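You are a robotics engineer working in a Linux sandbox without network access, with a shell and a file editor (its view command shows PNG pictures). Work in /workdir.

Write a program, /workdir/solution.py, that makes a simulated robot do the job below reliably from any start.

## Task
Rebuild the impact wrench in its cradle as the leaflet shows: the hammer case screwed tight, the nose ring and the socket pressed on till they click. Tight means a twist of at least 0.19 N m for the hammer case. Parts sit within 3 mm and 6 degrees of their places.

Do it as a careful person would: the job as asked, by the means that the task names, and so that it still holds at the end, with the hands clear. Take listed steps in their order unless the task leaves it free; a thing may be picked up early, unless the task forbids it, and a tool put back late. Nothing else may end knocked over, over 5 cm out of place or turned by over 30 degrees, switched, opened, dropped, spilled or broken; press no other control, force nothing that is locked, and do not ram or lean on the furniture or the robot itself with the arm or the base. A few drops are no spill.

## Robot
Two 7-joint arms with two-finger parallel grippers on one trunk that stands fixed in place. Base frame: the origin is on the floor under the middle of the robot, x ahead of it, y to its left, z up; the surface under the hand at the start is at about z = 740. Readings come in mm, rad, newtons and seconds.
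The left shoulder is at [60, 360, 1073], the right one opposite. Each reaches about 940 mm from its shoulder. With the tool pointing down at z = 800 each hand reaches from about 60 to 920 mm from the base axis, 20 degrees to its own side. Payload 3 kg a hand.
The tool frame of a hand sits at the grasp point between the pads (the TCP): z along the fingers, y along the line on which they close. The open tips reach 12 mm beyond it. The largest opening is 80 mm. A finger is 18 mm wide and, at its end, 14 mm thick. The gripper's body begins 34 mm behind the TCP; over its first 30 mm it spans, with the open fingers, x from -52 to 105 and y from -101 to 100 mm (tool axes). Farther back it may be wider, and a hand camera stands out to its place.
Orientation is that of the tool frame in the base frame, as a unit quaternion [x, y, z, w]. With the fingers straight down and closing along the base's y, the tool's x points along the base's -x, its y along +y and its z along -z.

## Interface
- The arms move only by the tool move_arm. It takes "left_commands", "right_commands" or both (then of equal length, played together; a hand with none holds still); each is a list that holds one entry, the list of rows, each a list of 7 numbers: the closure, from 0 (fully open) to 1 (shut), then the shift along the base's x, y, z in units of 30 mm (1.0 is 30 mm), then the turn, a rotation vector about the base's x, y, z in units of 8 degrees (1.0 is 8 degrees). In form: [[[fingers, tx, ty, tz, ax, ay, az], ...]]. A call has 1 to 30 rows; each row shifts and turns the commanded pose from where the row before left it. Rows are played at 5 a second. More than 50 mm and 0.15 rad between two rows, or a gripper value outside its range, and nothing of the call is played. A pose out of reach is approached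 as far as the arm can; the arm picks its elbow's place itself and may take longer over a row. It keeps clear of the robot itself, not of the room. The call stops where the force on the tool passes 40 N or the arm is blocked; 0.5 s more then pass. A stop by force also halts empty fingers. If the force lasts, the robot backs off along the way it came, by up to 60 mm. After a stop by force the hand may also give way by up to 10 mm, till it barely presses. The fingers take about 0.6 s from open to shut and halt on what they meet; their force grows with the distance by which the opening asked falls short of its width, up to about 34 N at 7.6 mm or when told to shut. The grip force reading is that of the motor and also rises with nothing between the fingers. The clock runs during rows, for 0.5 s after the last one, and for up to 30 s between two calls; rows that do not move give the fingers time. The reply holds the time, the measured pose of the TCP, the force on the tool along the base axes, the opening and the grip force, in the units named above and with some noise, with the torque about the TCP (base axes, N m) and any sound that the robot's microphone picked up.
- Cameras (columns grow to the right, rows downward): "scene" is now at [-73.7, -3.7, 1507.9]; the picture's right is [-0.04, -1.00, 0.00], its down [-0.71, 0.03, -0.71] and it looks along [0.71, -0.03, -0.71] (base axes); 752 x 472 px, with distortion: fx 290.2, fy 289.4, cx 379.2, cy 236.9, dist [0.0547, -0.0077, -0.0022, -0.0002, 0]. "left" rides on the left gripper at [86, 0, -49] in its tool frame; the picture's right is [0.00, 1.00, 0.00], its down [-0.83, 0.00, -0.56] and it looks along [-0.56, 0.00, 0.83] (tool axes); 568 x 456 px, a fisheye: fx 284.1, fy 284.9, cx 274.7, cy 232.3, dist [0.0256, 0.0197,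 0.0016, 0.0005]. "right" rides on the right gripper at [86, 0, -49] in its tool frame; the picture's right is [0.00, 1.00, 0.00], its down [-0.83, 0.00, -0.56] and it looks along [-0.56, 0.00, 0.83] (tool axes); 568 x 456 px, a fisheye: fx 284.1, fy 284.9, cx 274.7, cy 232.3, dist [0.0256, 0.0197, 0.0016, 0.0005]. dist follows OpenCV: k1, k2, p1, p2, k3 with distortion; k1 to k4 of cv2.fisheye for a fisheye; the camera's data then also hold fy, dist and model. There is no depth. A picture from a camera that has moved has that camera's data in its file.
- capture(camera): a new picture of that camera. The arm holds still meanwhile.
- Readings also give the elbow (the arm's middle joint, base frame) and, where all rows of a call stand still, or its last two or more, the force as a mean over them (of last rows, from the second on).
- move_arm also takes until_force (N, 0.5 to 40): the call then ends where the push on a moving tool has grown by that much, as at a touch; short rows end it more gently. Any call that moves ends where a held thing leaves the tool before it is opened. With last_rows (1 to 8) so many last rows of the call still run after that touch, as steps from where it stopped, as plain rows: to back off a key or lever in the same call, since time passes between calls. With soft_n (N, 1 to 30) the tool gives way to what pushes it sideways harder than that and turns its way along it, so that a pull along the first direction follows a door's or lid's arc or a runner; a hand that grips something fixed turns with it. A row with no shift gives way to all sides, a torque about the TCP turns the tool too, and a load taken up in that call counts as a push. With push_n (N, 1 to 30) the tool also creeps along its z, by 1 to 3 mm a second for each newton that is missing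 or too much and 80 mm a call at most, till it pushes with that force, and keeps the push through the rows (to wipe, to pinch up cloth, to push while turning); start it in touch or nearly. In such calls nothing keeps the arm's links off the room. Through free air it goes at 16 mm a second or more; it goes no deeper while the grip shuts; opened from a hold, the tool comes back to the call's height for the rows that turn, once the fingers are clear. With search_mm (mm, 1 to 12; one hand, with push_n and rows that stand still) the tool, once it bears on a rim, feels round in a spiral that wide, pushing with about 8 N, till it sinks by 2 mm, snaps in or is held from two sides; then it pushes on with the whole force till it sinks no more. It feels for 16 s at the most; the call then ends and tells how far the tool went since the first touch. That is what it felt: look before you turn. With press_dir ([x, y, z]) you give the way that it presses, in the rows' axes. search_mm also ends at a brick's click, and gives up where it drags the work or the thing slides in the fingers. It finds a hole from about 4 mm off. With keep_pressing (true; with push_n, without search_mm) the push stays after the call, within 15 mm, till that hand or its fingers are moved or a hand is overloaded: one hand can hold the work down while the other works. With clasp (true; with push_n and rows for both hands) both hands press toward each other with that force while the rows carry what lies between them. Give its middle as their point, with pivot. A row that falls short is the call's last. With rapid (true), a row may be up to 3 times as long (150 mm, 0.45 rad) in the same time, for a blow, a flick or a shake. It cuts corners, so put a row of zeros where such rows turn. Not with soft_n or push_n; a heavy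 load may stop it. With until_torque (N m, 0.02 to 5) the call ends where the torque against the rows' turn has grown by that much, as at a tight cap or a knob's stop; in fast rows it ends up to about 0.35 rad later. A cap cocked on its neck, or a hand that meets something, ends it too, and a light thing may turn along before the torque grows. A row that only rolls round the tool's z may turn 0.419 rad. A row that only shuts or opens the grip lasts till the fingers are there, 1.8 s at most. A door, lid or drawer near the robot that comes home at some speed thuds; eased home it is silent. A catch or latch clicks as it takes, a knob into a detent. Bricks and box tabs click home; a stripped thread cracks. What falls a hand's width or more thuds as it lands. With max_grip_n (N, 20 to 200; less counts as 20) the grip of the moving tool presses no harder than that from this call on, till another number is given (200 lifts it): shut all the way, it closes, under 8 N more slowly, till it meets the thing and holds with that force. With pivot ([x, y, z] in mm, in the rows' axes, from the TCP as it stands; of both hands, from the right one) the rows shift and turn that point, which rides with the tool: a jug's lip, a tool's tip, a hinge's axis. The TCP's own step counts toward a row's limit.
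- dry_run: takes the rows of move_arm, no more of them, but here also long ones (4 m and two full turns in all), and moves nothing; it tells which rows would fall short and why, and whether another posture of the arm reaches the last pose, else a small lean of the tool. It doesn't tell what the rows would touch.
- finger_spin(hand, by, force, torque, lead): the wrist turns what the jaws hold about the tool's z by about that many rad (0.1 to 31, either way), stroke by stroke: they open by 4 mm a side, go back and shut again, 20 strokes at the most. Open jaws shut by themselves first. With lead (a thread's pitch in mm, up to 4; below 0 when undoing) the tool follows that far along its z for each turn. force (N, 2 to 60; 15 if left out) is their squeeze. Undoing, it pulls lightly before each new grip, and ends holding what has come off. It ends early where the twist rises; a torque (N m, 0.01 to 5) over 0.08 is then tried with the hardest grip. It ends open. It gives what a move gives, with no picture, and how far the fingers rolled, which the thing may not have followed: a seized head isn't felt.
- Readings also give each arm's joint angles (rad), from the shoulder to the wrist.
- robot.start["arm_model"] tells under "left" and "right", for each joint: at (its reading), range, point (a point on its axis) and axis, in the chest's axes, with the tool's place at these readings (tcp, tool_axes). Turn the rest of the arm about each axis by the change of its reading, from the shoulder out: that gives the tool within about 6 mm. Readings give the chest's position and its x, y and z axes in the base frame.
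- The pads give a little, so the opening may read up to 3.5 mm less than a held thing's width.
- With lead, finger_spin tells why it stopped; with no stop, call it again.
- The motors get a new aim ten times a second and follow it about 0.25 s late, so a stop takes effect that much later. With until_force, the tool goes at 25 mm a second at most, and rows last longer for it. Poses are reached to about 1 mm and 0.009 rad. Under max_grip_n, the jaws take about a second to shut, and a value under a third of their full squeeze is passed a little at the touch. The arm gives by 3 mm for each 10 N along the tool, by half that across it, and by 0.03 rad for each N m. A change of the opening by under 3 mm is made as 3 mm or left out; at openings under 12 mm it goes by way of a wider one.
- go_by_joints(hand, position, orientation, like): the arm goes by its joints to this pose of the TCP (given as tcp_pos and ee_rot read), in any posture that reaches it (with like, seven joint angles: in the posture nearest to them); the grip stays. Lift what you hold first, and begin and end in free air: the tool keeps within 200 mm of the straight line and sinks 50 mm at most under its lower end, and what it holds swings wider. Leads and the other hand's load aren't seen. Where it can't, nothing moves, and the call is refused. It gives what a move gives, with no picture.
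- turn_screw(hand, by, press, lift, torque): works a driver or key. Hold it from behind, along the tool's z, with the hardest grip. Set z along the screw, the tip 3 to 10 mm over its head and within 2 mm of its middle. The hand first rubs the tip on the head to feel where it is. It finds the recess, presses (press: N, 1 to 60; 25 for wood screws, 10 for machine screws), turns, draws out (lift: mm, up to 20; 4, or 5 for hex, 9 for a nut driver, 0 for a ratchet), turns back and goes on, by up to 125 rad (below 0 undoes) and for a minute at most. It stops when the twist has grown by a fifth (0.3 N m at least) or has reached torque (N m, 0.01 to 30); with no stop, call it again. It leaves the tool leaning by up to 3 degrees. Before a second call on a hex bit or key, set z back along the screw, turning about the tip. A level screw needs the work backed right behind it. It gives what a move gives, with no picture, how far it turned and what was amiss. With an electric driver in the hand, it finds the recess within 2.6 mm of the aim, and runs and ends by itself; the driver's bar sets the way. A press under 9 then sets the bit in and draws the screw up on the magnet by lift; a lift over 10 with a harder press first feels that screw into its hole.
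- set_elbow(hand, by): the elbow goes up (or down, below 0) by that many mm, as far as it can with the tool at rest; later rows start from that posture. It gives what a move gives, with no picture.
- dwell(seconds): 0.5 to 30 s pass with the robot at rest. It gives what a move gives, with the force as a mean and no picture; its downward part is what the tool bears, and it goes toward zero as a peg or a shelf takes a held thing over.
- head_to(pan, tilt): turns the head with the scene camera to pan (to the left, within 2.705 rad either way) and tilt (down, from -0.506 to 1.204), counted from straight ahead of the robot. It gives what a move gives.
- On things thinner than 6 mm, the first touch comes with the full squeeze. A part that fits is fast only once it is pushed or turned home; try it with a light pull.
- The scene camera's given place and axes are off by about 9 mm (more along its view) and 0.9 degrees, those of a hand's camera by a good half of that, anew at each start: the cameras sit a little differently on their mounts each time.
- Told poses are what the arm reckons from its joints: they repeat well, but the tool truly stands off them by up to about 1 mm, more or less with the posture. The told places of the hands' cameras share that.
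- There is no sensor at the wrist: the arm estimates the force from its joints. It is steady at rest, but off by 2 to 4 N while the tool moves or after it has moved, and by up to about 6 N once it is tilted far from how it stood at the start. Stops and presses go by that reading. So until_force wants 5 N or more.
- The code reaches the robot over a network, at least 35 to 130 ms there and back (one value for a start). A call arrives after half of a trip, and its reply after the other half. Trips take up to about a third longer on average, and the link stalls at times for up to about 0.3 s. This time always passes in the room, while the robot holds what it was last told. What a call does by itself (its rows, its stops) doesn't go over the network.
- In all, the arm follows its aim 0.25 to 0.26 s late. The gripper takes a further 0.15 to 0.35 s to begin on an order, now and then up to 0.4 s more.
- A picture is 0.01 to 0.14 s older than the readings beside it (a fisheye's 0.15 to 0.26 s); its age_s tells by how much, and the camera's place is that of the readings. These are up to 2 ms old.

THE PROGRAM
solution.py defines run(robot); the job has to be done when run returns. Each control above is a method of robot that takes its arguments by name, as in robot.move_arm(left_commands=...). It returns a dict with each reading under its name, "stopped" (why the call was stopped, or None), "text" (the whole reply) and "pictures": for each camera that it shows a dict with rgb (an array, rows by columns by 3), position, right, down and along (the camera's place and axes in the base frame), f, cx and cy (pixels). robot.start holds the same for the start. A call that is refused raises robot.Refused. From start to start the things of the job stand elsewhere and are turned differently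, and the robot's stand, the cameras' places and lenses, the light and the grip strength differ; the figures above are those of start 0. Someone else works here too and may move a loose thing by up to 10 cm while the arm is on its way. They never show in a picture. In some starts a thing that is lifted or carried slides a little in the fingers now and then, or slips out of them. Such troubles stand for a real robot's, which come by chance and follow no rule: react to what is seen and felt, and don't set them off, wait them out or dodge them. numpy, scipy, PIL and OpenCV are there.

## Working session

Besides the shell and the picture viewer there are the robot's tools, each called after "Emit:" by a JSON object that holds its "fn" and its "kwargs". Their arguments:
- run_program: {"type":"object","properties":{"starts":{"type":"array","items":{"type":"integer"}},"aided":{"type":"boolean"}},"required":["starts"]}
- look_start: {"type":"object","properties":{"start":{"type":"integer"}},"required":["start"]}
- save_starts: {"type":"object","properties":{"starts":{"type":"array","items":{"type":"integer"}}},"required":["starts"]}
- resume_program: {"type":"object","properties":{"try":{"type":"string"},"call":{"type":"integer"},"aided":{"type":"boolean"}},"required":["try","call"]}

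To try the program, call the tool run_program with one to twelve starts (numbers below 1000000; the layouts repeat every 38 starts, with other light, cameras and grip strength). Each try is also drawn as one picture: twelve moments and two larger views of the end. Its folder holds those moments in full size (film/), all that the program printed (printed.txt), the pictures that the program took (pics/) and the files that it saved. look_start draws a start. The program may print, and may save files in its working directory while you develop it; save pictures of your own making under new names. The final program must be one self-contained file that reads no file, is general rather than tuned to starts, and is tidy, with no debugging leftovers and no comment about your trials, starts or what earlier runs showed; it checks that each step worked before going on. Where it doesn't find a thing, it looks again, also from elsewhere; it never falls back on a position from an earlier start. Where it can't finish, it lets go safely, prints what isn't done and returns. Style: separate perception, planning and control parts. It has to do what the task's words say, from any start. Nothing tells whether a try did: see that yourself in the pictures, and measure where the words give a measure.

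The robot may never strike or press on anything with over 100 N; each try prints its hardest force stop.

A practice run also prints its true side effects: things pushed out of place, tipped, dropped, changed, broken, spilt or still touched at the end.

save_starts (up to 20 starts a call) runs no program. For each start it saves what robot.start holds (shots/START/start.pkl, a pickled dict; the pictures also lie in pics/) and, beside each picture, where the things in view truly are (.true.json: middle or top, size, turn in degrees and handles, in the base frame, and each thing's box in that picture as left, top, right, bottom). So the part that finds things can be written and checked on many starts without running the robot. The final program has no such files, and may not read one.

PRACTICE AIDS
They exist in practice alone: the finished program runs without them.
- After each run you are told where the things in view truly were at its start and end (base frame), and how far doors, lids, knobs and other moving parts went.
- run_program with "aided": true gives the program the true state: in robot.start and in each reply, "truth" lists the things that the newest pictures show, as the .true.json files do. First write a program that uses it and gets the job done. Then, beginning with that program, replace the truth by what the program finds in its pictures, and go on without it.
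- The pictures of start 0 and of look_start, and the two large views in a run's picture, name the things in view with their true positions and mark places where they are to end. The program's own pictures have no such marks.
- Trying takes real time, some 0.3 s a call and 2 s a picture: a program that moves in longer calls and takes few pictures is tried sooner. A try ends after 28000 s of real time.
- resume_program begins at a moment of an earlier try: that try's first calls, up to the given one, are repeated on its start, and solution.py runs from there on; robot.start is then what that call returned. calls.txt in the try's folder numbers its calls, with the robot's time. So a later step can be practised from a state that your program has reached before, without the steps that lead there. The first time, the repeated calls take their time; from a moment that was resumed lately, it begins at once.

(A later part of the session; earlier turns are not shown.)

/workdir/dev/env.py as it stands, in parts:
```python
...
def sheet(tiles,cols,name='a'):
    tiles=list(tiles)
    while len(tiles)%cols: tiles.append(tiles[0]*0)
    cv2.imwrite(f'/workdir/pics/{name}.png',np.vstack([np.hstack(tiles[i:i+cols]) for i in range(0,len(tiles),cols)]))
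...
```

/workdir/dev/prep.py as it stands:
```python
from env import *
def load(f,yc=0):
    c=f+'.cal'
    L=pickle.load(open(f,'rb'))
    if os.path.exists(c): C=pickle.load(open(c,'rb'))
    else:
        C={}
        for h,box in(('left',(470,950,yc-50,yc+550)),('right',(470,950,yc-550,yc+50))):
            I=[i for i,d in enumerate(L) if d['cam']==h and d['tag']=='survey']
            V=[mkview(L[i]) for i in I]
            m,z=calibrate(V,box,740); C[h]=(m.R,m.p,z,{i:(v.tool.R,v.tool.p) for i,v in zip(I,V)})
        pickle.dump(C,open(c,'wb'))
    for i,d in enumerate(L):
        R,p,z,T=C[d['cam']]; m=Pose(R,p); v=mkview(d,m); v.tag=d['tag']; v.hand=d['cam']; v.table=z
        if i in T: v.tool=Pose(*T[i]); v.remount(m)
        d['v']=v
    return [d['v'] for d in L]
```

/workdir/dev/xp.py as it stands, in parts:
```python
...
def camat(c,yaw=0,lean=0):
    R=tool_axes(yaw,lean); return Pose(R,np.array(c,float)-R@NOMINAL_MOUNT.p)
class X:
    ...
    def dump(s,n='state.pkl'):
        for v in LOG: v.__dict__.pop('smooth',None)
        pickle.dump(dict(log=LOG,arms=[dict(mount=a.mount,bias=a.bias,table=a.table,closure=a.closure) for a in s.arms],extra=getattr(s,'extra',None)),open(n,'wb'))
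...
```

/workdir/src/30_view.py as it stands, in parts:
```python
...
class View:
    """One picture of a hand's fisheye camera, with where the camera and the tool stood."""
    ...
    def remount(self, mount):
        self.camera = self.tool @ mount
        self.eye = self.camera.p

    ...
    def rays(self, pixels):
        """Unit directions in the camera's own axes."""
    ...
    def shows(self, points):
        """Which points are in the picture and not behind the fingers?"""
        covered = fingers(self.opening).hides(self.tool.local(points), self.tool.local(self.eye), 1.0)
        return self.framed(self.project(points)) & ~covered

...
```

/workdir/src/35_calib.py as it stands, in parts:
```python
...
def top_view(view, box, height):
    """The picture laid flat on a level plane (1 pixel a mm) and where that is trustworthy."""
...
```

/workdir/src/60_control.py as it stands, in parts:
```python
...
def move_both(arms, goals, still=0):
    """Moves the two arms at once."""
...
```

```bash
cd /workdir && head -66 runs/011_start12/printed.txt
```

```text
[0.585, 0.873, 0.099, 1.189, -0.087, 1.086, 0.693]
[0.585, 0.873, 0.099, 1.189, -0.087, 1.086, 0.693]
[0.585, 0.874, 0.099, 1.189, -0.087, 1.084, 0.693]
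[0.585, 0.874, 0.099, 1.189, -0.087, 1.084, 0.693]
[0.585, 0.876, 0.099, 1.189, -0.087, 1.082, 0.693]
[0.585, 0.876, 0.099, 1.189, -0.087, 1.082, 0.693]
[0.585, 0.876, 0.099, 1.189, -0.087, 1.08, 0.693]
[0.585, 0.876, 0.099, 1.189, -0.087, 1.08, 0.693]
2 -0.5
[[ 0.   0.   0.2  0.2 -0.1  0.  -0.1  0.   0.2  0.1 -0.1  0.   0.1  0.1  0.1  0.1  0.3  0.3  0.   0.   0.1  0.1  0.1  0.1]
 [-0.6 -0.7 -0.7 -0.7 -0.5 -0.5 -0.6 -0.6 -0.5 -0.5 -0.5 -0.5 -0.6 -0.6 -0.3 -0.3 -0.4 -0.5 -0.3 -0.3 -0.5 -0.5 -0.5 -0.5]
 [-0.3  0.2 -0.2  0.3 -0.4  0.2 -0.5  0.1 -0.3  0.3 -0.2  0.4 -0.3  0.3 -0.2  0.4 -0.3  0.3 -0.4  0.1 -0.4  0.1 -0.2  0.3]
 [ 0.   0.   0.   0.   0.   0.   0.   0.   0.   0.   0.   0.   0.   0.   0.   0.   0.   0.   0.   0.   0.   0.   0.   0. ]
 [ 0.   0.   0.   0.   0.   0.   0.   0.   0.   0.   0.   0.   0.   0.   0.   0.   0.   0.   0.   0.   0.   0.   0.   0. ]
 [ 0.1  0.1  0.1  0.1  0.1  0.1  0.1  0.1  0.1  0.1  0.1  0.1  0.1  0.1  0.1  0.1  0.1  0.1  0.1  0.1  0.1  0.1  0.1  0.1]
 [-0.7 -0.8 -0.6 -0.9 -0.3 -0.4 -0.2 -0.4  0.2  0.  -0.3 -0.1  0.6  0.7  0.1  0.   0.1  0.1  0.7  0.7  1.4  1.4  1.5  1.3]
 [-1.5 -1.6 -1.7 -1.8 -2.1 -2.1 -0.9 -0.7 -1.4 -1.3 -1.5 -1.1 -2.1 -2.  -1.6 -1.5 -2.3 -2.2 -1.1 -1.2 -1.3 -1.3 -0.9 -1.1]
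 [-0.3 -0.1 -1.3 -1.2 -0.9 -0.7  0.  -0.1  0.1  0.  -0.8 -0.8 -0.4 -0.7 -0.3 -0.4 -0.2 -0.4  0.1  0.1  0.5  0.3  0.4  0.4]]
0 0.2
[[-0.1 -0.3  0.5  0.3  0.1 -0.1 -0.3  0.6  0.4  0.2 -0.  -0.2 -0.4  0.4]
 [-0.5 -0.5 -0.6 -0.7 -0.7 -0.7 -0.7 -0.4 -0.4 -0.4 -0.4 -0.4 -0.4 -0.6]
 [ 0.3  0.3  0.   0.1  0.1  0.1  0.1  0.2  0.2  0.2  0.2  0.2  0.2  0.1]
 [ 0.   0.   0.   0.   0.   0.   0.   0.   0.   0.   0.   0.   0.   0. ]
 [ 0.   0.   0.   0.   0.   0.   0.   0.   0.   0.   0.   0.   0.   0. ]
 [ 0.1  0.1  0.1  0.1  0.1  0.1  0.1  0.1  0.1  0.1  0.1  0.1  0.1  0.1]
 [ 1.1  1.4  0.8  0.9  0.9  0.8  0.8  1.9  1.6  1.5  1.9  1.5  1.7  0.9]
 [-1.3 -1.1 -0.5 -0.5 -0.4 -0.5 -0.6 -0.3 -0.5 -0.6 -0.4 -0.7 -0.4 -0.7]
 [ 0.3  0.4  0.6  0.4  0.4  0.5  0.5  0.   0.   0.   0.   0.1  0.3  0.7]]
0 -0.2
[[ 0.6  0.1  0.3  0.5 -0.3 -0.1  0.1  0.4  0.5 -0.4 -0.2  0.1  0.2  0.5]
 [-0.6 -0.4 -0.4 -0.4 -0.5 -0.5 -0.5 -0.5 -0.5 -0.3 -0.3 -0.3 -0.3 -0.3]
 [ 0.1  0.2  0.1  0.1  0.2  0.2  0.2  0.2  0.2  0.   0.   0.   0.   0. ]
 [ 0.   0.   0.   0.   0.   0.   0.   0.   0.   0.   0.   0.   0.   0. ]
 [ 0.   0.   0.   0.   0.   0.   0.   0.   0.   0.   0.   0.   0.   0. ]
 [ 0.1  0.1  0.1  0.1  0.1  0.1  0.1  0.1  0.1  0.1  0.1  0.1  0.1  0.1]
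 [ 1.   0.6  0.6  0.4  0.5  0.5  0.7  0.8  0.5  1.7  1.7  1.8  1.6  1.5]
 [-0.7 -0.5 -0.5 -0.2  0.  -0.1 -0.2  0.1  0.1 -1.3 -1.3 -1.2 -1.1 -1.1]
 [ 0.5  0.  -0.2  0.1 -0.6 -0.5 -0.4 -0.6 -0.6 -0.9 -0.9 -1.  -1.  -0.9]]
1 0.2
[[ 0.4  0.4  0.5  0.5  0.5  0.5  0.5  0.5  0.5 -0.3 -0.3 -0.3 -0.3 -0.3]
 [-0.5 -0.7 -0.9 -1.1 -0.1 -0.3 -0.5 -0.7 -0.9 -0.3 -0.5 -0.7 -0.9 -1.1]
 [ 0.   0.   0.   0.   0.   0.   0.   0.   0.  -0.1 -0.1 -0.1 -0.1 -0.1]
 [ 0.   0.   0.   0.   0.   0.   0.   0.   0.   0.   0.   0.   0.   0. ]
 [ 0.   0.   0.   0.   0.   0.   0.   0.   0.   0.   0.   0.   0.   0. ]
 [ 0.1  0.1  0.1  0.1  0.1  0.1  0.1  0.1  0.1  0.1  0.1  0.1  0.1  0.1]
 [ 1.8  1.5  1.7  1.6  1.1  1.1  0.8  1.   0.9  1.   1.   0.8  0.9  0.8]
 [-1.2 -1.4 -1.1 -1.3 -1.3 -1.5 -1.4 -1.3 -1.4 -0.9 -0.8 -1.  -1.  -0.8]
 [-0.8 -0.9 -1.2 -0.8 -1.4 -1.1 -1.3 -1.3 -1.3 -1.7 -1.7 -1.7 -1.6 -1.7]]
1 -0.2
[[-0.3 -0.3 -0.3 -0.3 -0.3 -0.1 -0.1 -0.1 -0.2 -0.1 -0.2 -0.2 -0.2 -0.1]
 [-0.9 -0.8 -0.5 -0.3 -0.1 -0.4 -0.2 -0.  -0.6 -0.4 -0.2  0.  -0.9 -0.7]
 [-0.1 -0.1 -0.1 -0.1 -0.1  0.   0.1  0.1  0.1  0.2  0.2  0.2  0.   0.1]
 [ 0.   0.   0.   0.   0.   0.   0.   0.   0.   0.   0.   0.   0.   0. ]
 [ 0.   0.   0.   0.   0.   0.   0.   0.   0.   0.   0.   0.   0.   0. ]
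 [ 0.1  0.1  0.1  0.1  0.1  0.1  0.1  0.1  0.1  0.1  0.1  0.1  0.1  0.1]
 [ 0.9  1.1  1.   1.   1.1  1.4  1.3  1.3  0.5  0.6  0.6  0.7  0.5  0.7]
 [-1.1 -0.8 -1.1 -0.9 -0.9 -1.  -1.1 -0.9 -0.8 -0.8 -0.7 -0.8 -0.2 -0.1]
 [-1.6 -1.5 -1.6 -1.4 -1.4 -0.6 -0.6 -0.6  0.7  0.5  0.7  0.8  0.3  0.3]]
clock: 94.7
left_tcp_pos: [664.9, -100.7, 888.1]
left_ee_rot: [-0.001, 1.0, 0.0, 0.0]
left_contact_force: [0.7, -0.1, 0.3]
left_mean force: [0.63, -0.18, 0.46]
left_moment: [0.15, 0.01, 0.02]
left_gripper_width: 80.0
left_grip_force: 0.1
```

```bash
cd /workdir && cat > dev/t12.py <<'E'
from prep import *
V=load('/workdir/runs/008_start12/e.pkl',-100)
ims=[]
for h,box in(('left',(470,950,-100,420)),('right',(470,950,-620,-100))):
    W=[v for v in V if v.tag=='survey' and v.hand==h]
    for v in W[0:8:3]:
        f,g=top_view(v,box,749); ims.append(f[::-1,::-1,::-1].astype(np.uint8))
sheet(ims,3)
E
python3 dev/t12.py
```

```text
(no output)
```

View /workdir/pics/a.png

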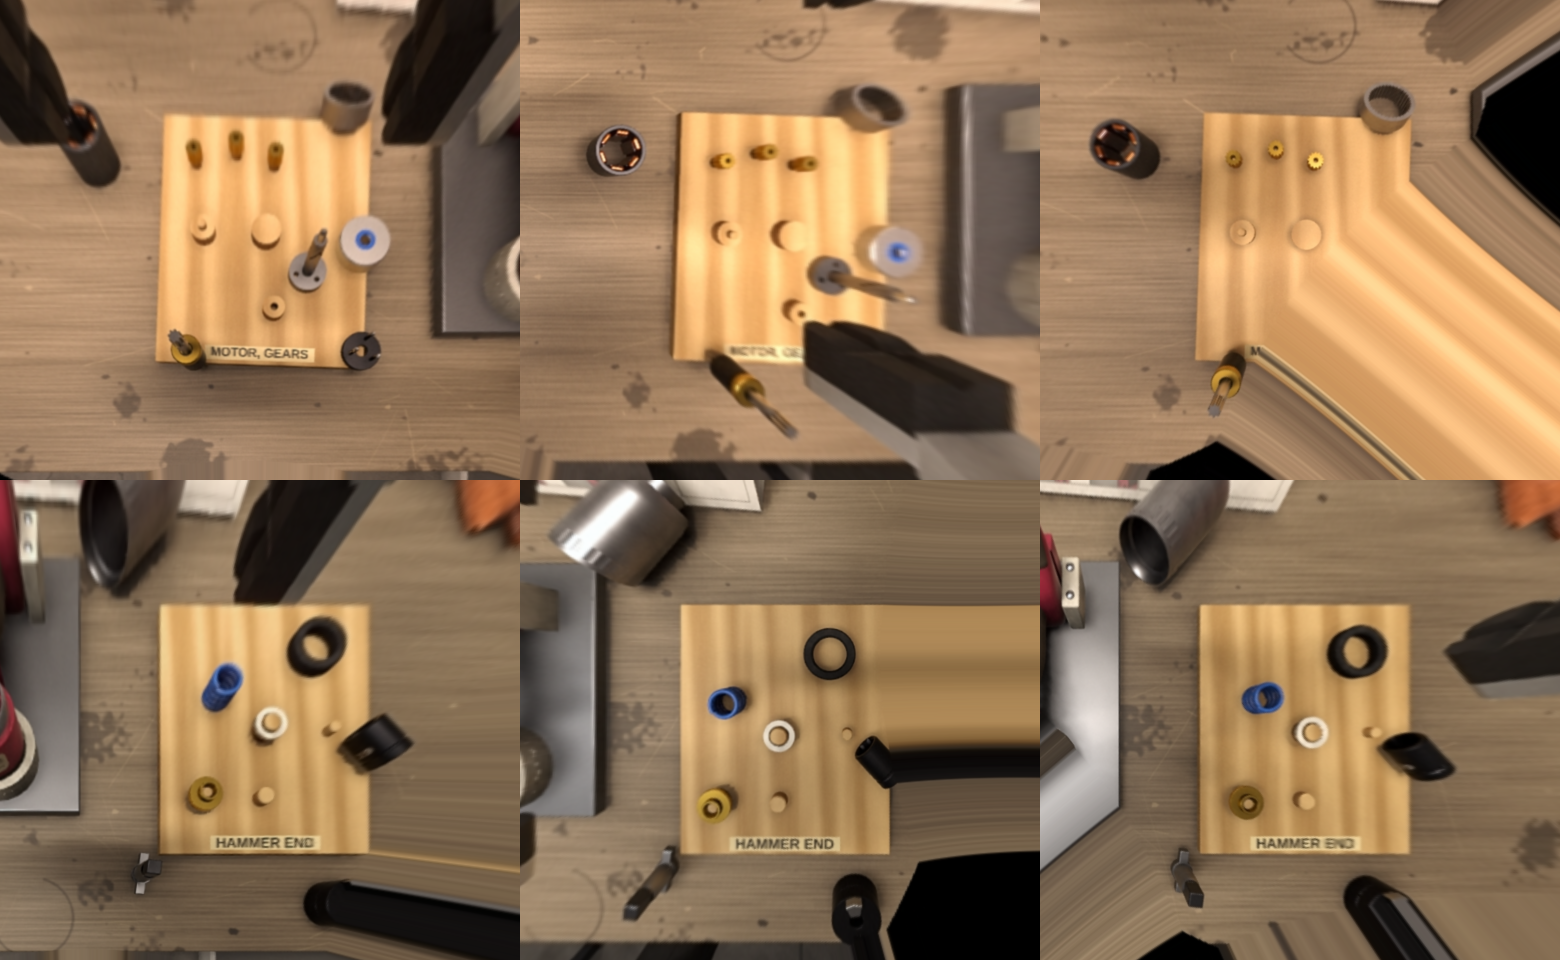

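```bash
cd /workdir && cat > dev/t13.py <<'E'
from prep import *
V=load('/workdir/runs/008_start12/e.pkl',-100)
W=[v for v in V if v.tag=='survey' and v.hand=='left']
xs=np.arange(460,981,40); ys=np.arange(-140,520,40)
print('    ',ys+100)
for x in xs[::-1]:
    P=np.array([[x,y,760] for y in ys],float)
    print(x,sum(v.shows(P)&(np.linalg.norm(P-v.eye,axis=1)<370) for v in W))
def redmask(rgb):
    f=cv2.GaussianBlur(rgb.astype(np.float32),(0,0),1)+4
    r,g,b=f.transpose(2,0,1)
    return (np.log(r/g)>0.75)&(np.log(g/b)<0.12)&(r>45)
for s in range(0,38):
    d=pickle.load(open(f'/workdir/shots/{s}/start.pkl','rb')); o=[]
    for c in('left','right'):
        v=View(d['pictures'][c],80,NOMINAL_MOUNT); m=redmask(v.rgb)
        px=np.argwhere(m)[:,::-1].astype(float); r=v.rays(px)@v.camera.R.T; P=v.eye+r*((810-v.eye[2])/r[:,2:])
        ok=(r[:,2]<-.1)&(P[:,0]<1000)&(abs(P[:,1])<500); P=P[ok]
        o.append((len(P),np.percentile(P[:,:2],[5,50,95],axis=0).T.round().astype(int).ravel().tolist() if len(P) else None))
    print(s,o)
E
python3 dev/t13.py
```

```text
     [-40   0  40  80 120 160 200 240 280 320 360 400 440 480 520 560 600]
980 [0 0 0 0 0 1 2 2 2 3 3 2 2 2 2 0 0]
940 [0 0 0 0 0 2 2 2 3 3 4 4 3 3 2 1 1]
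900 [0 0 0 1 1 2 2 4 4 4 4 4 5 5 2 2 1]
860 [0 0 1 1 2 2 3 5 5 5 6 6 5 5 5 1 1]
820 [0 1 1 1 1 2 5 6 6 7 8 7 7 6 6 2 1]
780 [0 1 1 1 1 4 5 6 6 7 8 8 7 7 6 5 2]
740 [0 0 1 2 2 2 5 7 8 8 8 8 8 8 7 5 2]
700 [0 0 2 2 2 2 5 8 8 8 8 8 8 8 8 5 2]
660 [0 1 1 2 2 2 3 7 8 8 8 8 8 7 7 5 2]
620 [0 1 1 1 1 2 2 4 5 6 6 6 6 6 6 6 1]
580 [0 0 1 1 1 1 2 3 5 6 6 6 6 6 6 4 1]
540 [0 0 1 1 1 1 2 3 4 5 5 6 6 6 6 3 1]
500 [0 0 0 1 1 1 1 2 4 4 5 5 5 3 3 3 1]
460 [0 0 0 0 0 0 0 0 1 2 2 2 2 2 2 1 0]
0 [(2092, [637, 721, 825, -45, 0, 41]), (2056, [648, 727, 859, -44, -5, 39])]
1 [(1833, [634, 719, 812, -37, -5, 32]), (1257, [635, 723, 813, -34, 5, 41])]
2 [(2236, [632, 714, 822, -60, -6, 40]), (2674, [654, 731, 837, -51, -12, 37])]
3 [(2316, [638, 723, 853, -146, -105, -66]), (1126, [633, 735, 811, -137, -93, -58])]
4 [(1931, [642, 725, 833, -36, -2, 36]), (1779, [630, 732, 819, -29, 8, 43])]
5 [(2839, [637, 719, 828, -74, -15, 33]), (1344, [635, 721, 822, -46, -9, 27])]
6 [(2117, [643, 715, 844, -36, 1, 38]), (1379, [632, 732, 815, -34, -1, 28])]
7 [(1726, [627, 714, 807, -20, 8, 43]), (1972, [632, 722, 812, -31, 3, 38])]
8 [(1559, [632, 720, 810, -27, 0, 34]), (1880, [632, 721, 803, -44, -8, 30])]
9 [(2068, [639, 726, 876, -148, -107, -66]), (1644, [635, 734, 820, -135, -101, -70])]
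10 [(2628, [628, 712, 808, -30, 3, 41]), (1834, [640, 727, 827, -59, -20, 32])]
11 [(1994, [632, 714, 807, -29, 2, 38]), (1319, [635, 726, 859, -40, -3, 33])]
12 [(1902, [625, 709, 807, -125, -91, -54]), (1192, [631, 712, 807, -143, -112, -75])]
13 [(2204, [643, 719, 821, -144, -93, -51]), (1450, [642, 729, 810, -131, -98, -71])]
14 [(1904, [634, 722, 819, -33, -3, 32]), (1245, [637, 726, 814, -48, -11, 25])]
15 [(1643, [635, 708, 816, -32, 11, 52]), (2118, [641, 735, 827, -47, -8, 38])]
16 [(2502, [637, 718, 828, -115, -57, -11]), (1756, [638, 727, 812, -93, -61, -30])]
17 [(1426, [638, 729, 819, -35, -6, 31]), (2039, [641, 730, 830, -37, 4, 55])]
18 [(1753, [648, 719, 844, -135, -100, -63]), (1538, [634, 729, 823, -133, -94, -55])]
19 [(2507, [644, 722, 845, -45, 2, 38]), (921, [630, 722, 794, -47, -11, 21])]
20 [(2248, [631, 710, 805, -23, 20, 60]), (1173, [632, 720, 805, -41, -6, 27])]
21 [(1577, [640, 722, 822, -34, 0, 38]), (1018, [648, 744, 824, -35, -4, 23])]
22 [(1778, [645, 718, 824, -138, -99, -58]), (1848, [639, 722, 825, -133, -93, -56])]
23 [(1898, [628, 719, 815, -41, 11, 52]), (1378, [641, 734, 819, -37, -2, 30])]
24 [(1753, [638, 723, 822, -56, -15, 28]), (1415, [640, 726, 856, -38, -1, 37])]
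25 [(2331, [638, 719, 827, -95, -55, -14]), (1863, [638, 722, 819, -88, -46, 6])]
26 [(1796, [628, 698, 754, -24, 10, 52]), (1083, [640, 735, 817, -35, -3, 25])]
27 [(1787, [640, 716, 816, 38, 71, 108]), (1818, [643, 736, 828, 10, 50, 104])]
28 [(1641, [627, 714, 811, 35, 58, 91]), (1244, [644, 734, 821, 15, 50, 82])]
29 [(2403, [642, 722, 822, -34, 8, 47]), (1219, [633, 727, 809, -40, -8, 22])]
30 [(1831, [638, 724, 866, -72, -41, -4]), (852, [631, 719, 772, -90, -50, -7])]
31 [(2127, [636, 716, 815, -33, 10, 50]), (1945, [640, 723, 849, -44, -7, 36])]
32 [(1951, [628, 715, 824, -39, 1, 41]), (2093, [647, 732, 845, -40, 2, 53])]
33 [(2367, [639, 730, 828, -41, 8, 49]), (2157, [637, 720, 829, -31, 7, 47])]
34 [(1718, [629, 700, 779, -91, -51, -9]), (1589, [626, 722, 804, -92, -61, -32])]
35 [(1871, [643, 727, 831, -59, -13, 31]), (2464, [642, 728, 839, -48, -8, 41])]
36 [(1600, [642, 724, 819, -127, -93, -57]), (1386, [623, 720, 806, -135, -105, -81])]
37 [(2402, [640, 722, 830, -139, -94, -53]), (1106, [634, 727, 819, -134, -100, -71])]
```

```bash
cd /workdir && cat > dev/t14.py <<'E'
from prep import *
from xp import camat
import copy
V=load('/workdir/runs/008_start12/e.pkl',-100)
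W=[]
for yaw,lean,x,y,w in [(0,0,490,135,10),(0,0,490,370,80),(-90,0,570,380,45),(-90,0,700,330,80),(-70,10,810,300,45),(0,15,700,380,10),(0,20,740,135,80),(50,0,690,150,45),(70,0,550,150,80)]:
    v=copy.copy(V[0]); v.tool=camat((x,y,970),yaw,lean); v.opening=w; v.remount(NOMINAL_MOUNT); W.append(v)
    Wp=v.tool.p-207*v.tool.axis
    o=[]
    for yc in(-100,0):
        d=Wp+[0,yc,0]-[60,360,1073]; a=d@v.tool.axis; o.append(np.hypot(a,np.linalg.norm(d-a*v.tool.axis)-88))
    print(v.tool.p,np.array(o))
xs=np.arange(460,981,40); ys=np.arange(-40,601,40)
print('    ',ys)
for x in xs[::-1]:
    P=np.array([[x,y,760] for y in ys],float)
    print(x,sum(v.shows(P)&(np.linalg.norm(P-v.eye,axis=1)<370) for v in W))
E
python3 dev/t14.py
```

```text
[576. 135. 921.] [524.71 478.1 ]
[576. 370. 921.] [439.25 431.62]
[570. 294. 921.] [451.7  429.79]
[700. 244. 921.] [590.04 565.11]
[841.88 212.42 936.68] [713.6  692.88]
[795.75 380.   944.93] [603.82 599.48]
[837.57 135.   953.37] [695.92 660.16]
[745.28 215.88 921.  ] [641.82 614.74]
[579.41 230.81 921.  ] [482.87 450.61]
     [-40   0  40  80 120 160 200 240 280 320 360 400 440 480 520 560 600]
980 [1 1 1 3 3 3 3 4 4 3 2 1 1 1 0 0 0]
940 [1 1 3 3 3 4 5 5 4 4 3 1 1 1 1 1 0]
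900 [1 1 3 3 4 5 5 5 5 5 4 1 1 1 1 1 1]
860 [1 3 3 4 4 5 5 5 5 6 4 3 1 1 1 1 1]
820 [1 3 3 4 6 6 6 7 7 5 5 3 1 1 1 1 1]
780 [1 2 4 5 6 7 7 7 8 7 5 4 2 1 1 1 1]
740 [0 1 3 5 5 7 8 8 8 6 6 4 3 2 2 1 1]
700 [1 1 3 4 6 7 7 8 6 6 5 4 2 1 2 1 0]
660 [1 1 3 4 5 7 7 7 6 6 6 4 2 1 1 1 1]
620 [1 1 2 5 6 7 7 6 6 6 6 5 3 1 1 1 1]
580 [1 1 1 4 6 5 6 6 6 6 6 5 2 1 1 1 1]
540 [1 1 1 3 5 5 6 6 6 6 6 5 2 1 1 1 1]
500 [1 1 1 1 3 5 5 5 5 6 6 4 1 1 1 1 1]
460 [1 1 1 1 1 5 5 5 5 5 3 3 2 1 1 1 0]
```

```bash
cd /workdir && df -h . | tail -1; ls runs/010_start12/pics | head -5; cat runs/010_start12/pics/$(ls runs/010_start12/pics | grep json | sed -n 5p); cat > solution.py <<'E'
import sys; sys.path.insert(0,'/workdir/dev')
from xp import *
def run(robot):
    x=X(robot); ys=[]
    for c in('left','right'):
        v=View(robot.start['pictures'][c],80,NOMINAL_MOUNT)
        r,g,b=(cv2.GaussianBlur(v.rgb.astype(np.float32),(0,0),1)+4).transpose(2,0,1)
        m=(np.log(r/g)>0.75)&(np.log(g/b)<0.12)&(r>45)
        px=np.argwhere(m)[:,::-1].astype(float); r=v.rays(px)@v.camera.R.T; P=v.eye+r*((810-v.eye[2])/r[:,2:])
        ys.append(np.median(P[:,1]))
    yc=np.mean(ys); out=[]
    for yaw,lean,X_,y,w in [(0,0,490,135,10),(0,0,490,400,80),(-90,0,560,500,45),(-90,0,640,330,80),(-90,0,760,480,10),(-70,10,790,300,45),(0,15,700,400,80),(0,20,740,135,80),(50,0,690,150,45),(70,0,550,150,80)]:
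        for a in x.arms: a.closure=1-w/80
        ok=move_both(x.arms,[camat((X_,yc+y*k,970),yaw*k,lean) for k in(1,-1)],still=5)
        if not ok: print('short',yaw,X_,y)
        for a in x.arms:
            p=robot.capture(camera=a.side)['pictures'][a.side]; p['rgb']=cv2.imencode('.png',p['rgb'])[1]
            out.append(dict(pic=p,cam=a.side,opening=a.opening))
    pickle.dump(dict(yc=yc,views=out),open('survey.pkl','wb'))
E
```

```text
/dev/vda        252G  1.8G   80G   3% /
000_left.json
000_left.png
000_right.json
000_right.png
000_scene.json
{"position": [521.0, -270.7, 971.2], "right": [0.0019, 1.0, -0.0013], "down": [0.8292, -0.0008, 0.5589], "along": [0.5589, -0.0022, -0.8292], "f": 284.1, "cx": 274.7, "cy": 232.3, "fy": 284.9, "dist": [0.0256, 0.0197, 0.0016, 0.0005], "model": "fisheye", "age_s": 0.191}
```

Emit:
{"fn": "run_program", "kwargs": {"starts": [0,2,3,4,5,6,7,8]}}

```text
start 0: the program ran to its end; ended at 30 s after 30 calls; force stops 0; side effects: none; picture: runs/012_start0/film.png
truly, at the start (base frame, mm): copper wound stator middle [821.0, 354.0, 762.0], turned -67.0 degrees; magnet rotor middle [582.0, 220.0, 781.0], turned -165.0 degrees; bearing plate middle [687.0, 143.0, 753.0], turned -18.0 degrees; planet carrier middle [576.0, 370.0, 754.0], turned -94.0 degrees; brass planet gear middle [763.0, 331.0, 758.0], turned -86.0 degrees; brass planet gear middle [776.0, 292.0, 758.0], turned -86.0 degrees; brass planet gear middle [769.0, 253.0, 758.0], turned -86.0 degrees; ring gear middle [559.0, 154.0, 752.0], turned 128.0 degrees; cam shaft middle [667.0, 378.0, 769.0], turned -175.0 degrees; brass spring seat middle [638.0, -206.0, 761.0], turned -85.0 degrees; blue spring middle [557.0, -233.0, 751.0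], turned -10.0 degrees; impact hammer middle [616.0, -345.0, 764.0], turned -82.0 degrees; winged anvil middle [722.0, -148.0, 768.0], turned -171.0 degrees; white thrust washer middle [710.0, -263.0, 758.0], turned -85.0 degrees; hammer case middle [812.0, -188.0, 778.0], turned 1.0 degrees; rubber nose ring middle [791.0, -305.0, 754.0], turned -85.0 degrees
truly, at the end (base frame, mm): copper wound stator middle [821.0, 354.0, 762.0], turned -67.0 degrees; magnet rotor middle [582.0, 220.0, 781.0], turned -165.0 degrees; bearing plate middle [687.0, 143.0, 753.0], turned -18.0 degrees; planet carrier middle [576.0, 370.0, 754.0], turned -94.0 degrees; brass planet gear middle [763.0, 331.0, 758.0], turned -86.0 degrees; brass planet gear middle [776.0, 292.0, 758.0], turned -86.0 degrees; brass planet gear middle [769.0, 253.0, 758.0], turned -86.0 degrees; ring gear middle [559.0, 154.0, 752.0], turned 128.0 degrees; cam shaft middle [667.0, 378.0, 769.0], turned -175.0 degrees; brass spring seat middle [638.0, -206.0, 761.0], turned -85.0 degrees; blue spring middle [557.0, -233.0, 751.0], turned -10.0 degrees; impact hammer middle [616.0, -345.0, 764.0], turned -82.0 degrees; winged anvil middle [722.0, -148.0, 768.0], turned -171.0 degrees; white thrust washer middle [710.0, -263.0, 758.0], turned -85.0 degrees; hammer case middle [812.0, -188.0, 778.0], turned 1.0 degrees; rubber nose ring middle [791.0, -305.0, 754.0], turned -85.0 degrees

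start 2: the program ran to its end; ended at 30 s after 30 calls; force stops 0; side effects: none; picture: runs/012_start2/film.png
truly, at the start (base frame, mm): copper wound stator middle [572.0, 325.0, 762.0], turned -113.0 degrees; magnet rotor middle [874.0, 234.0, 752.0], turned -95.0 degrees; bearing plate middle [680.0, 237.0, 755.0], turned -63.0 degrees; planet carrier middle [692.0, 286.0, 763.0], turned -177.0 degrees; brass planet gear middle [781.0, 337.0, 758.0], turned -91.0 degrees; brass planet gear middle [790.0, 296.0, 758.0], turned -91.0 degrees; brass planet gear middle [779.0, 259.0, 758.0], turned -91.0 degrees; ring gear middle [793.0, 148.0, 752.0], turned -69.0 degrees; cam shaft middle [580.0, 210.0, 774.0], turned -22.0 degrees; brass spring seat middle [618.0, -203.0, 761.0], turned -87.0 degrees; blue spring middle [844.0, -245.0, 751.0], turned -31.0 degrees; impact hammer middle [617.0, -312.0, 764.0], turned -43.0 degrees; winged anvil middle [676.0, -125.0, 749.0], turned -1.0 degrees; white thrust washer middle [689.0, -261.0, 758.0], turned -87.0 degrees; hammer case middle [773.0, -125.0, 769.0], turned 90.0 degrees; rubber nose ring middle [769.0, -305.0, 754.0], turned -87.0 degrees
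truly, at the end (base frame, mm): copper wound stator middle [572.0, 325.0, 762.0], turned -113.0 degrees; magnet rotor middle [874.0, 234.0, 752.0], turned -95.0 degrees; bearing plate middle [680.0, 237.0, 755.0], turned -63.0 degrees; planet carrier middle [692.0, 286.0, 763.0], turned -177.0 degrees; brass planet gear middle [781.0, 337.0, 758.0], turned -91.0 degrees; brass planet gear middle [790.0, 296.0, 758.0], turned -91.0 degrees; brass planet gear middle [779.0, 259.0, 758.0], turned -91.0 degrees; ring gear middle [793.0, 148.0, 752.0], turned -69.0 degrees; cam shaft middle [580.0, 210.0, 774.0], turned -22.0 degrees; brass spring seat middle [618.0, -203.0, 761.0], turned -87.0 degrees; blue spring middle [844.0, -245.0, 751.0], turned -31.0 degrees; impact hammer middle [617.0, -312.0, 764.0], turned -43.0 degrees; winged anvil middle [676.0, -125.0, 749.0], turned -1.0 degrees; white thrust washer middle [689.0, -261.0, 758.0], turned -87.0 degrees; hammer case middle [773.0, -125.0, 769.0], turned 90.0 degrees; rubber nose ring middle [769.0, -305.0, 754.0], turned -87.0 degrees

start 3: the program ran to its end; ended at 31 s after 30 calls; force stops 0; side effects: none; picture: runs/012_start3/film.png
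truly, at the start (base frame, mm): copper wound stator middle [615.0, 281.0, 762.0], turned 57.0 degrees; magnet rotor middle [617.0, 133.0, 781.0], turned -163.0 degrees; bearing plate middle [705.0, 98.0, 755.0], turned -87.0 degrees; planet carrier middle [703.0, 50.0, 754.0], turned 131.0 degrees; brass planet gear middle [778.0, 242.0, 758.0], turned -87.0 degrees; brass planet gear middle [790.0, 203.0, 758.0], turned -87.0 degrees; brass planet gear middle [781.0, 164.0, 758.0], turned -87.0 degrees; ring gear middle [770.0, 113.0, 756.0], turned -4.0 degrees; cam shaft middle [729.0, 267.0, 774.0], turned -163.0 degrees; brass spring seat middle [642.0, -300.0, 761.0], turned -92.0 degrees; blue spring middle [844.0, -420.0, 756.0], turned -46.0 degrees; impact hammer middle [580.0, -485.0, 760.0], turned -37.0 degrees; winged anvil middle [556.0, -362.0, 761.0], turned 113.0 degrees; white thrust washer middle [707.0, -364.0, 758.0], turned -92.0 degrees; hammer case middle [771.0, -248.0, 776.0], turned 58.0 degrees; rubber nose ring middle [783.0, -414.0, 754.0], turned -92.0 degrees
truly, at the end (base frame, mm): copper wound stator middle [615.0, 281.0, 762.0], turned 57.0 degrees; magnet rotor middle [617.0, 133.0, 781.0], turned -163.0 degrees; bearing plate middle [705.0, 98.0, 755.0], turned -87.0 degrees; planet carrier middle [703.0, 50.0, 754.0], turned 131.0 degrees; brass planet gear middle [778.0, 242.0, 758.0], turned -87.0 degrees; brass planet gear middle [790.0, 203.0, 758.0], turned -87.0 degrees; brass planet gear middle [781.0, 164.0, 758.0], turned -87.0 degrees; ring gear middle [770.0, 113.0, 756.0], turned -4.0 degrees; cam shaft middle [729.0, 267.0, 774.0], turned -163.0 degrees; brass spring seat middle [642.0, -300.0, 761.0],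 turned -92.0 degrees; blue spring middle [844.0, -420.0, 756.0], turned -46.0 degrees; impact hammer middle [580.0, -485.0, 760.0], turned -37.0 degrees; winged anvil middle [556.0, -362.0, 761.0], turned 113.0 degrees; white thrust washer middle [707.0, -364.0, 758.0], turned -92.0 degrees; hammer case middle [771.0, -248.0, 776.0], turned 58.0 degrees; rubber nose ring middle [783.0, -414.0, 754.0], turned -92.0 degrees

start 4: the program ran to its end; ended at 30 s after 30 calls; force stops 0; side effects: none; picture: runs/012_start4/film.png
truly, at the start (base frame, mm): copper wound stator middle [589.0, 349.0, 765.0], turned -90.0 degrees; magnet rotor middle [841.0, 195.0, 772.0], turned -3.0 degrees; bearing plate middle [713.0, 223.0, 755.0], turned -77.0 degrees; planet carrier middle [711.0, 147.0, 754.0], turned 39.0 degrees; brass planet gear middle [775.0, 335.0, 758.0], turned -90.0 degrees; brass planet gear middle [785.0, 295.0, 758.0], turned -90.0 degrees; brass planet gear middle [775.0, 257.0, 758.0], turned -90.0 degrees; ring gear middle [600.0, 198.0, 756.0], turned -59.0 degrees; cam shaft middle [676.0, 287.0, 774.0], turned -171.0 degrees; brass spring seat middle [655.0, -179.0, 761.0], turned -89.0 degrees; blue spring middle [573.0, -159.0, 754.0], turned -86.0 degrees; impact hammer middle [632.0, -309.0, 764.0], turned -75.0 degrees; winged anvil middle [722.0, -178.0, 770.0], turned -89.0 degrees; white thrust washer middle [723.0, -240.0, 758.0], turned -89.0 degrees; hammer case middle [825.0, -172.0, 778.0], turned -56.0 degrees; rubber nose ring middle [802.0, -286.0, 754.0], turned -89.0 degrees
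truly, at the end (base frame, mm): copper wound stator middle [589.0, 349.0, 765.0], turned -90.0 degrees; magnet rotor middle [841.0, 195.0, 772.0], turned -3.0 degrees; bearing plate middle [713.0, 223.0, 755.0], turned -77.0 degrees; planet carrier middle [711.0, 147.0, 754.0], turned 39.0 degrees; brass planet gear middle [775.0, 335.0, 758.0], turned -90.0 degrees; brass planet gear middle [785.0, 295.0, 758.0], turned -90.0 degrees; brass planet gear middle [775.0, 257.0, 758.0], turned -90.0 degrees; ring gear middle [600.0, 198.0, 756.0], turned -59.0 degrees; cam shaft middle [676.0, 287.0, 774.0], turned -171.0 degrees; brass spring seat middle [655.0, -179.0, 761.0], turned -89.0 degrees; blue spring middle [573.0, -159.0, 754.0], turned -86.0 degrees; impact hammer middle [632.0, -309.0, 764.0], turned -75.0 degrees; winged anvil middle [722.0, -178.0, 770.0], turned -89.0 degrees; white thrust washer middle [723.0, -240.0, 758.0], turned -89.0 degrees; hammer case middle [825.0, -172.0, 778.0], turned -56.0 degrees; rubber nose ring middle [802.0, -286.0, 754.0], turned -89.0 degrees

start 5: the program ran to its end; ended at 30 s after 30 calls; force stops 0; side effects: none; picture: runs/012_start5/film.png
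truly, at the start (base frame, mm): copper wound stator middle [793.0, 158.0, 764.0], turned -169.0 degrees; magnet rotor middle [614.0, 306.0, 781.0], turned -105.0 degrees; bearing plate middle [718.0, 151.0, 752.0], turned 14.0 degrees; planet carrier middle [633.0, 384.0, 754.0], turned 56.0 degrees; brass planet gear middle [780.0, 338.0, 758.0], turned -87.0 degrees; brass planet gear middle [792.0, 299.0, 758.0], turned -87.0 degrees; brass planet gear middle [784.0, 260.0, 758.0], turned -87.0 degrees; ring gear middle [580.0, 197.0, 754.0], turned -127.0 degrees; cam shaft middle [851.0, 315.0, 769.0], turned 71.0 degrees; brass spring seat middle [625.0, -195.0, 761.0], turned -89.0 degrees; blue spring middle [543.0, -212.0, 754.0], turned -85.0 degrees; impact hammer middle [544.0, -406.0, 755.0], turned 103.0 degrees; winged anvil middle [653.0, -128.0, 749.0], turned 69.0 degrees; white thrust washer middle [693.0, -256.0, 758.0], turned -89.0 degrees; hammer case middle [786.0, -170.0, 778.0], turned 50.0 degrees; rubber nose ring middle [772.0, -302.0, 754.0], turned -89.0 degrees
truly, at the end (base frame, mm): copper wound stator middle [793.0, 158.0, 764.0], turned -169.0 degrees; magnet rotor middle [614.0, 306.0, 781.0], turned -105.0 degrees; bearing plate middle [718.0, 151.0, 752.0], turned 14.0 degrees; planet carrier middle [633.0, 384.0, 754.0], turned 56.0 degrees; brass planet gear middle [780.0, 338.0, 758.0], turned -87.0 degrees; brass planet gear middle [792.0, 299.0, 758.0], turned -87.0 degrees; brass planet gear middle [784.0, 260.0, 758.0], turned -87.0 degrees; ring gear middle [580.0, 197.0, 754.0], turned -127.0 degrees; cam shaft middle [851.0, 315.0, 769.0], turned 71.0 degrees; brass spring seat middle [625.0, -195.0, 761.0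], turned -89.0 degrees; blue spring middle [543.0, -212.0, 754.0], turned -85.0 degrees; impact hammer middle [544.0, -406.0, 755.0], turned 103.0 degrees; winged anvil middle [653.0, -128.0, 749.0], turned 69.0 degrees; white thrust washer middle [693.0, -256.0, 758.0], turned -89.0 degrees; hammer case middle [786.0, -170.0, 778.0], turned 50.0 degrees; rubber nose ring middle [772.0, -302.0, 754.0], turned -89.0 degrees

start 6: the program ran to its end; ended at 30 s after 30 calls; force stops 0; side effects: none; picture: runs/012_start6/film.png
truly, at the start (base frame, mm): copper wound stator middle [588.0, 326.0, 765.0], turned -91.0 degrees; magnet rotor middle [761.0, 202.0, 781.0], turned -137.0 degrees; bearing plate middle [580.0, 143.0, 751.0], turned -122.0 degrees; planet carrier middle [632.0, 221.0, 758.0], turned 56.0 degrees; brass planet gear middle [764.0, 327.0, 758.0], turned -92.0 degrees; brass planet gear middle [773.0, 287.0, 758.0], turned -92.0 degrees; brass planet gear middle [762.0, 249.0, 758.0], turned -92.0 degrees; ring gear middle [827.0, 221.0, 752.0], turned -150.0 degrees; cam shaft middle [822.0, 378.0, 769.0], turned -90.0 degrees; brass spring seat middle [630.0, -200.0, 761.0], turned -90.0 degrees; blue spring middle [565.0, -142.0, 751.0], turned 2.0 degrees; impact hammer middle [559.0, -324.0, 760.0], turned -122.0 degrees; winged anvil middle [663.0, -138.0, 766.0], turned -170.0 degrees; white thrust washer middle [697.0, -262.0, 758.0], turned -90.0 degrees; hammer case middle [833.0, -220.0, 777.0], turned -4.0 degrees; rubber nose ring middle [775.0, -310.0, 754.0], turned -90.0 degrees
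truly, at the end (base frame, mm): copper wound stator middle [588.0, 326.0, 765.0], turned -91.0 degrees; magnet rotor middle [761.0, 202.0, 781.0], turned -137.0 degrees; bearing plate middle [580.0, 143.0, 751.0], turned -122.0 degrees; planet carrier middle [632.0, 221.0, 758.0], turned 56.0 degrees; brass planet gear middle [764.0, 327.0, 758.0], turned -92.0 degrees; brass planet gear middle [773.0, 287.0, 758.0], turned -92.0 degrees; brass planet gear middle [762.0, 249.0, 758.0], turned -92.0 degrees; ring gear middle [827.0, 221.0, 752.0], turned -150.0 degrees; brass spring seat middle [630.0, -200.0, 761.0], turned -90.0 degrees; blue spring middle [565.0, -142.0, 751.0], turned 2.0 degrees; impact hammer middle [559.0, -324.0, 760.0], turned -122.0 degrees; winged anvil middle [663.0, -138.0, 766.0], turned -170.0 degrees; white thrust washer middle [697.0, -262.0, 758.0], turned -90.0 degrees; hammer case middle [833.0, -220.0, 777.0], turned -4.0 degrees; rubber nose ring middle [775.0, -310.0, 754.0], turned -90.0 degrees; motor parts board middle [687.0, 259.0, 751.0], turned -92.0 degrees

start 7: the program ran to its end; ended at 31 s after 30 calls; force stops 0; side effects: none; picture: runs/012_start7/film.png
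truly, at the start (base frame, mm): copper wound stator middle [575.0, 361.0, 762.0], turned -125.0 degrees; magnet rotor middle [626.0, 112.0, 752.0], turned -5.0 degrees; bearing plate middle [606.0, 217.0, 755.0], turned -60.0 degrees; planet carrier middle [674.0, 205.0, 758.0], turned -10.0 degrees; brass planet gear middle [780.0, 328.0, 758.0], turned -92.0 degrees; brass planet gear middle [789.0, 288.0, 758.0], turned -92.0 degrees; brass planet gear middle [778.0, 250.0, 758.0], turned -92.0 degrees; ring gear middle [841.0, 255.0, 752.0], turned -75.0 degrees; cam shaft middle [786.0, 165.0, 774.0], turned -105.0 degrees; brass spring seat middle [630.0, -200.0, 761.0], turned -90.0 degrees; blue spring middle [760.0, -148.0, 755.0], turned -124.0 degrees; impact hammer middle [527.0, -333.0, 755.0], turned 101.0 degrees; winged anvil middle [693.0, -150.0, 768.0], turned 171.0 degrees; white thrust washer middle [697.0, -262.0, 758.0], turned -90.0 degrees; hammer case middle [893.0, -118.0, 769.0], turned -148.0 degrees; rubber nose ring middle [775.0, -310.0, 754.0], turned -90.0 degrees
truly, at the end (base frame, mm): copper wound stator middle [575.0, 361.0, 762.0], turned -125.0 degrees; magnet rotor middle [626.0, 112.0, 752.0], turned -5.0 degrees; bearing plate middle [606.0, 217.0, 755.0], turned -60.0 degrees; planet carrier middle [674.0, 205.0, 758.0], turned -10.0 degrees; brass planet gear middle [780.0, 328.0, 758.0], turned -92.0 degrees; brass planet gear middle [789.0, 288.0, 758.0], turned -92.0 degrees; brass planet gear middle [778.0, 250.0, 758.0], turned -92.0 degrees; ring gear middle [841.0, 255.0, 752.0], turned -75.0 degrees; cam shaft middle [786.0, 165.0, 774.0], turned -105.0 degrees; brass spring seat middle [630.0, -200.0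, 761.0], turned -90.0 degrees; blue spring middle [760.0, -148.0, 755.0], turned -124.0 degrees; impact hammer middle [527.0, -333.0, 755.0], turned 101.0 degrees; winged anvil middle [693.0, -150.0, 768.0], turned 171.0 degrees; white thrust washer middle [697.0, -262.0, 758.0], turned -90.0 degrees; hammer case middle [893.0, -118.0, 769.0], turned -148.0 degrees; rubber nose ring middle [775.0, -310.0, 754.0], turned -90.0 degrees

start 8: the program ran to its end; ended at 32 s after 30 calls; force stops 0; side effects: none; picture: runs/012_start8/film.png
truly, at the start (base frame, mm): copper wound stator middle [553.0, 320.0, 760.0], turned 93.0 degrees; magnet rotor middle [745.0, 425.0, 753.0], turned -2.0 degrees; bearing plate middle [627.0, 148.0, 752.0], turned -66.0 degrees; planet carrier middle [820.0, 365.0, 758.0], turned -153.0 degrees; brass planet gear middle [775.0, 335.0, 758.0], turned -90.0 degrees; brass planet gear middle [785.0, 295.0, 758.0], turned -90.0 degrees; brass planet gear middle [775.0, 257.0, 758.0], turned -90.0 degrees; ring gear middle [699.0, 209.0, 756.0], turned -100.0 degrees; cam shaft middle [647.0, 327.0, 774.0], turned -177.0 degrees; brass spring seat middle [630.0, -200.0, 761.0], turned -90.0 degrees; blue spring middle [555.0, -198.0, 751.0], turned 162.0 degrees; impact hammer middle [617.0, -429.0, 755.0], turned 65.0 degrees; winged anvil middle [844.0, -349.0, 761.0], turned 150.0 degrees; white thrust washer middle [697.0, -262.0, 758.0], turned -90.0 degrees; hammer case middle [788.0, -251.0, 778.0], turned 3.0 degrees; rubber nose ring middle [569.0, -288.0, 753.0], turned -170.0 degrees
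truly, at the end (base frame, mm): copper wound stator middle [553.0, 320.0, 760.0], turned 93.0 degrees; magnet rotor middle [745.0, 425.0, 753.0], turned -2.0 degrees; bearing plate middle [627.0, 148.0, 752.0], turned -66.0 degrees; planet carrier middle [820.0, 365.0, 758.0], turned -153.0 degrees; brass planet gear middle [775.0, 335.0, 758.0], turned -90.0 degrees; brass planet gear middle [785.0, 295.0, 758.0], turned -90.0 degrees; brass planet gear middle [775.0, 257.0, 758.0], turned -90.0 degrees; ring gear middle [699.0, 209.0, 756.0], turned -100.0 degrees; cam shaft middle [647.0, 327.0, 774.0], turned -177.0 degrees; brass spring seat middle [630.0, -200.0, 761.0], turned -90.0 degrees; blue spring middle [555.0, -198.0, 751.0], turned 162.0 degrees; impact hammer middle [617.0, -429.0, 755.0], turned 65.0 degrees; winged anvil middle [844.0, -349.0, 761.0], turned 150.0 degrees; white thrust washer middle [697.0, -262.0, 758.0], turned -90.0 degrees; hammer case middle [788.0, -251.0, 778.0], turned 3.0 degrees; rubber nose ring middle [569.0, -288.0, 753.0], turned -170.0 degrees
```

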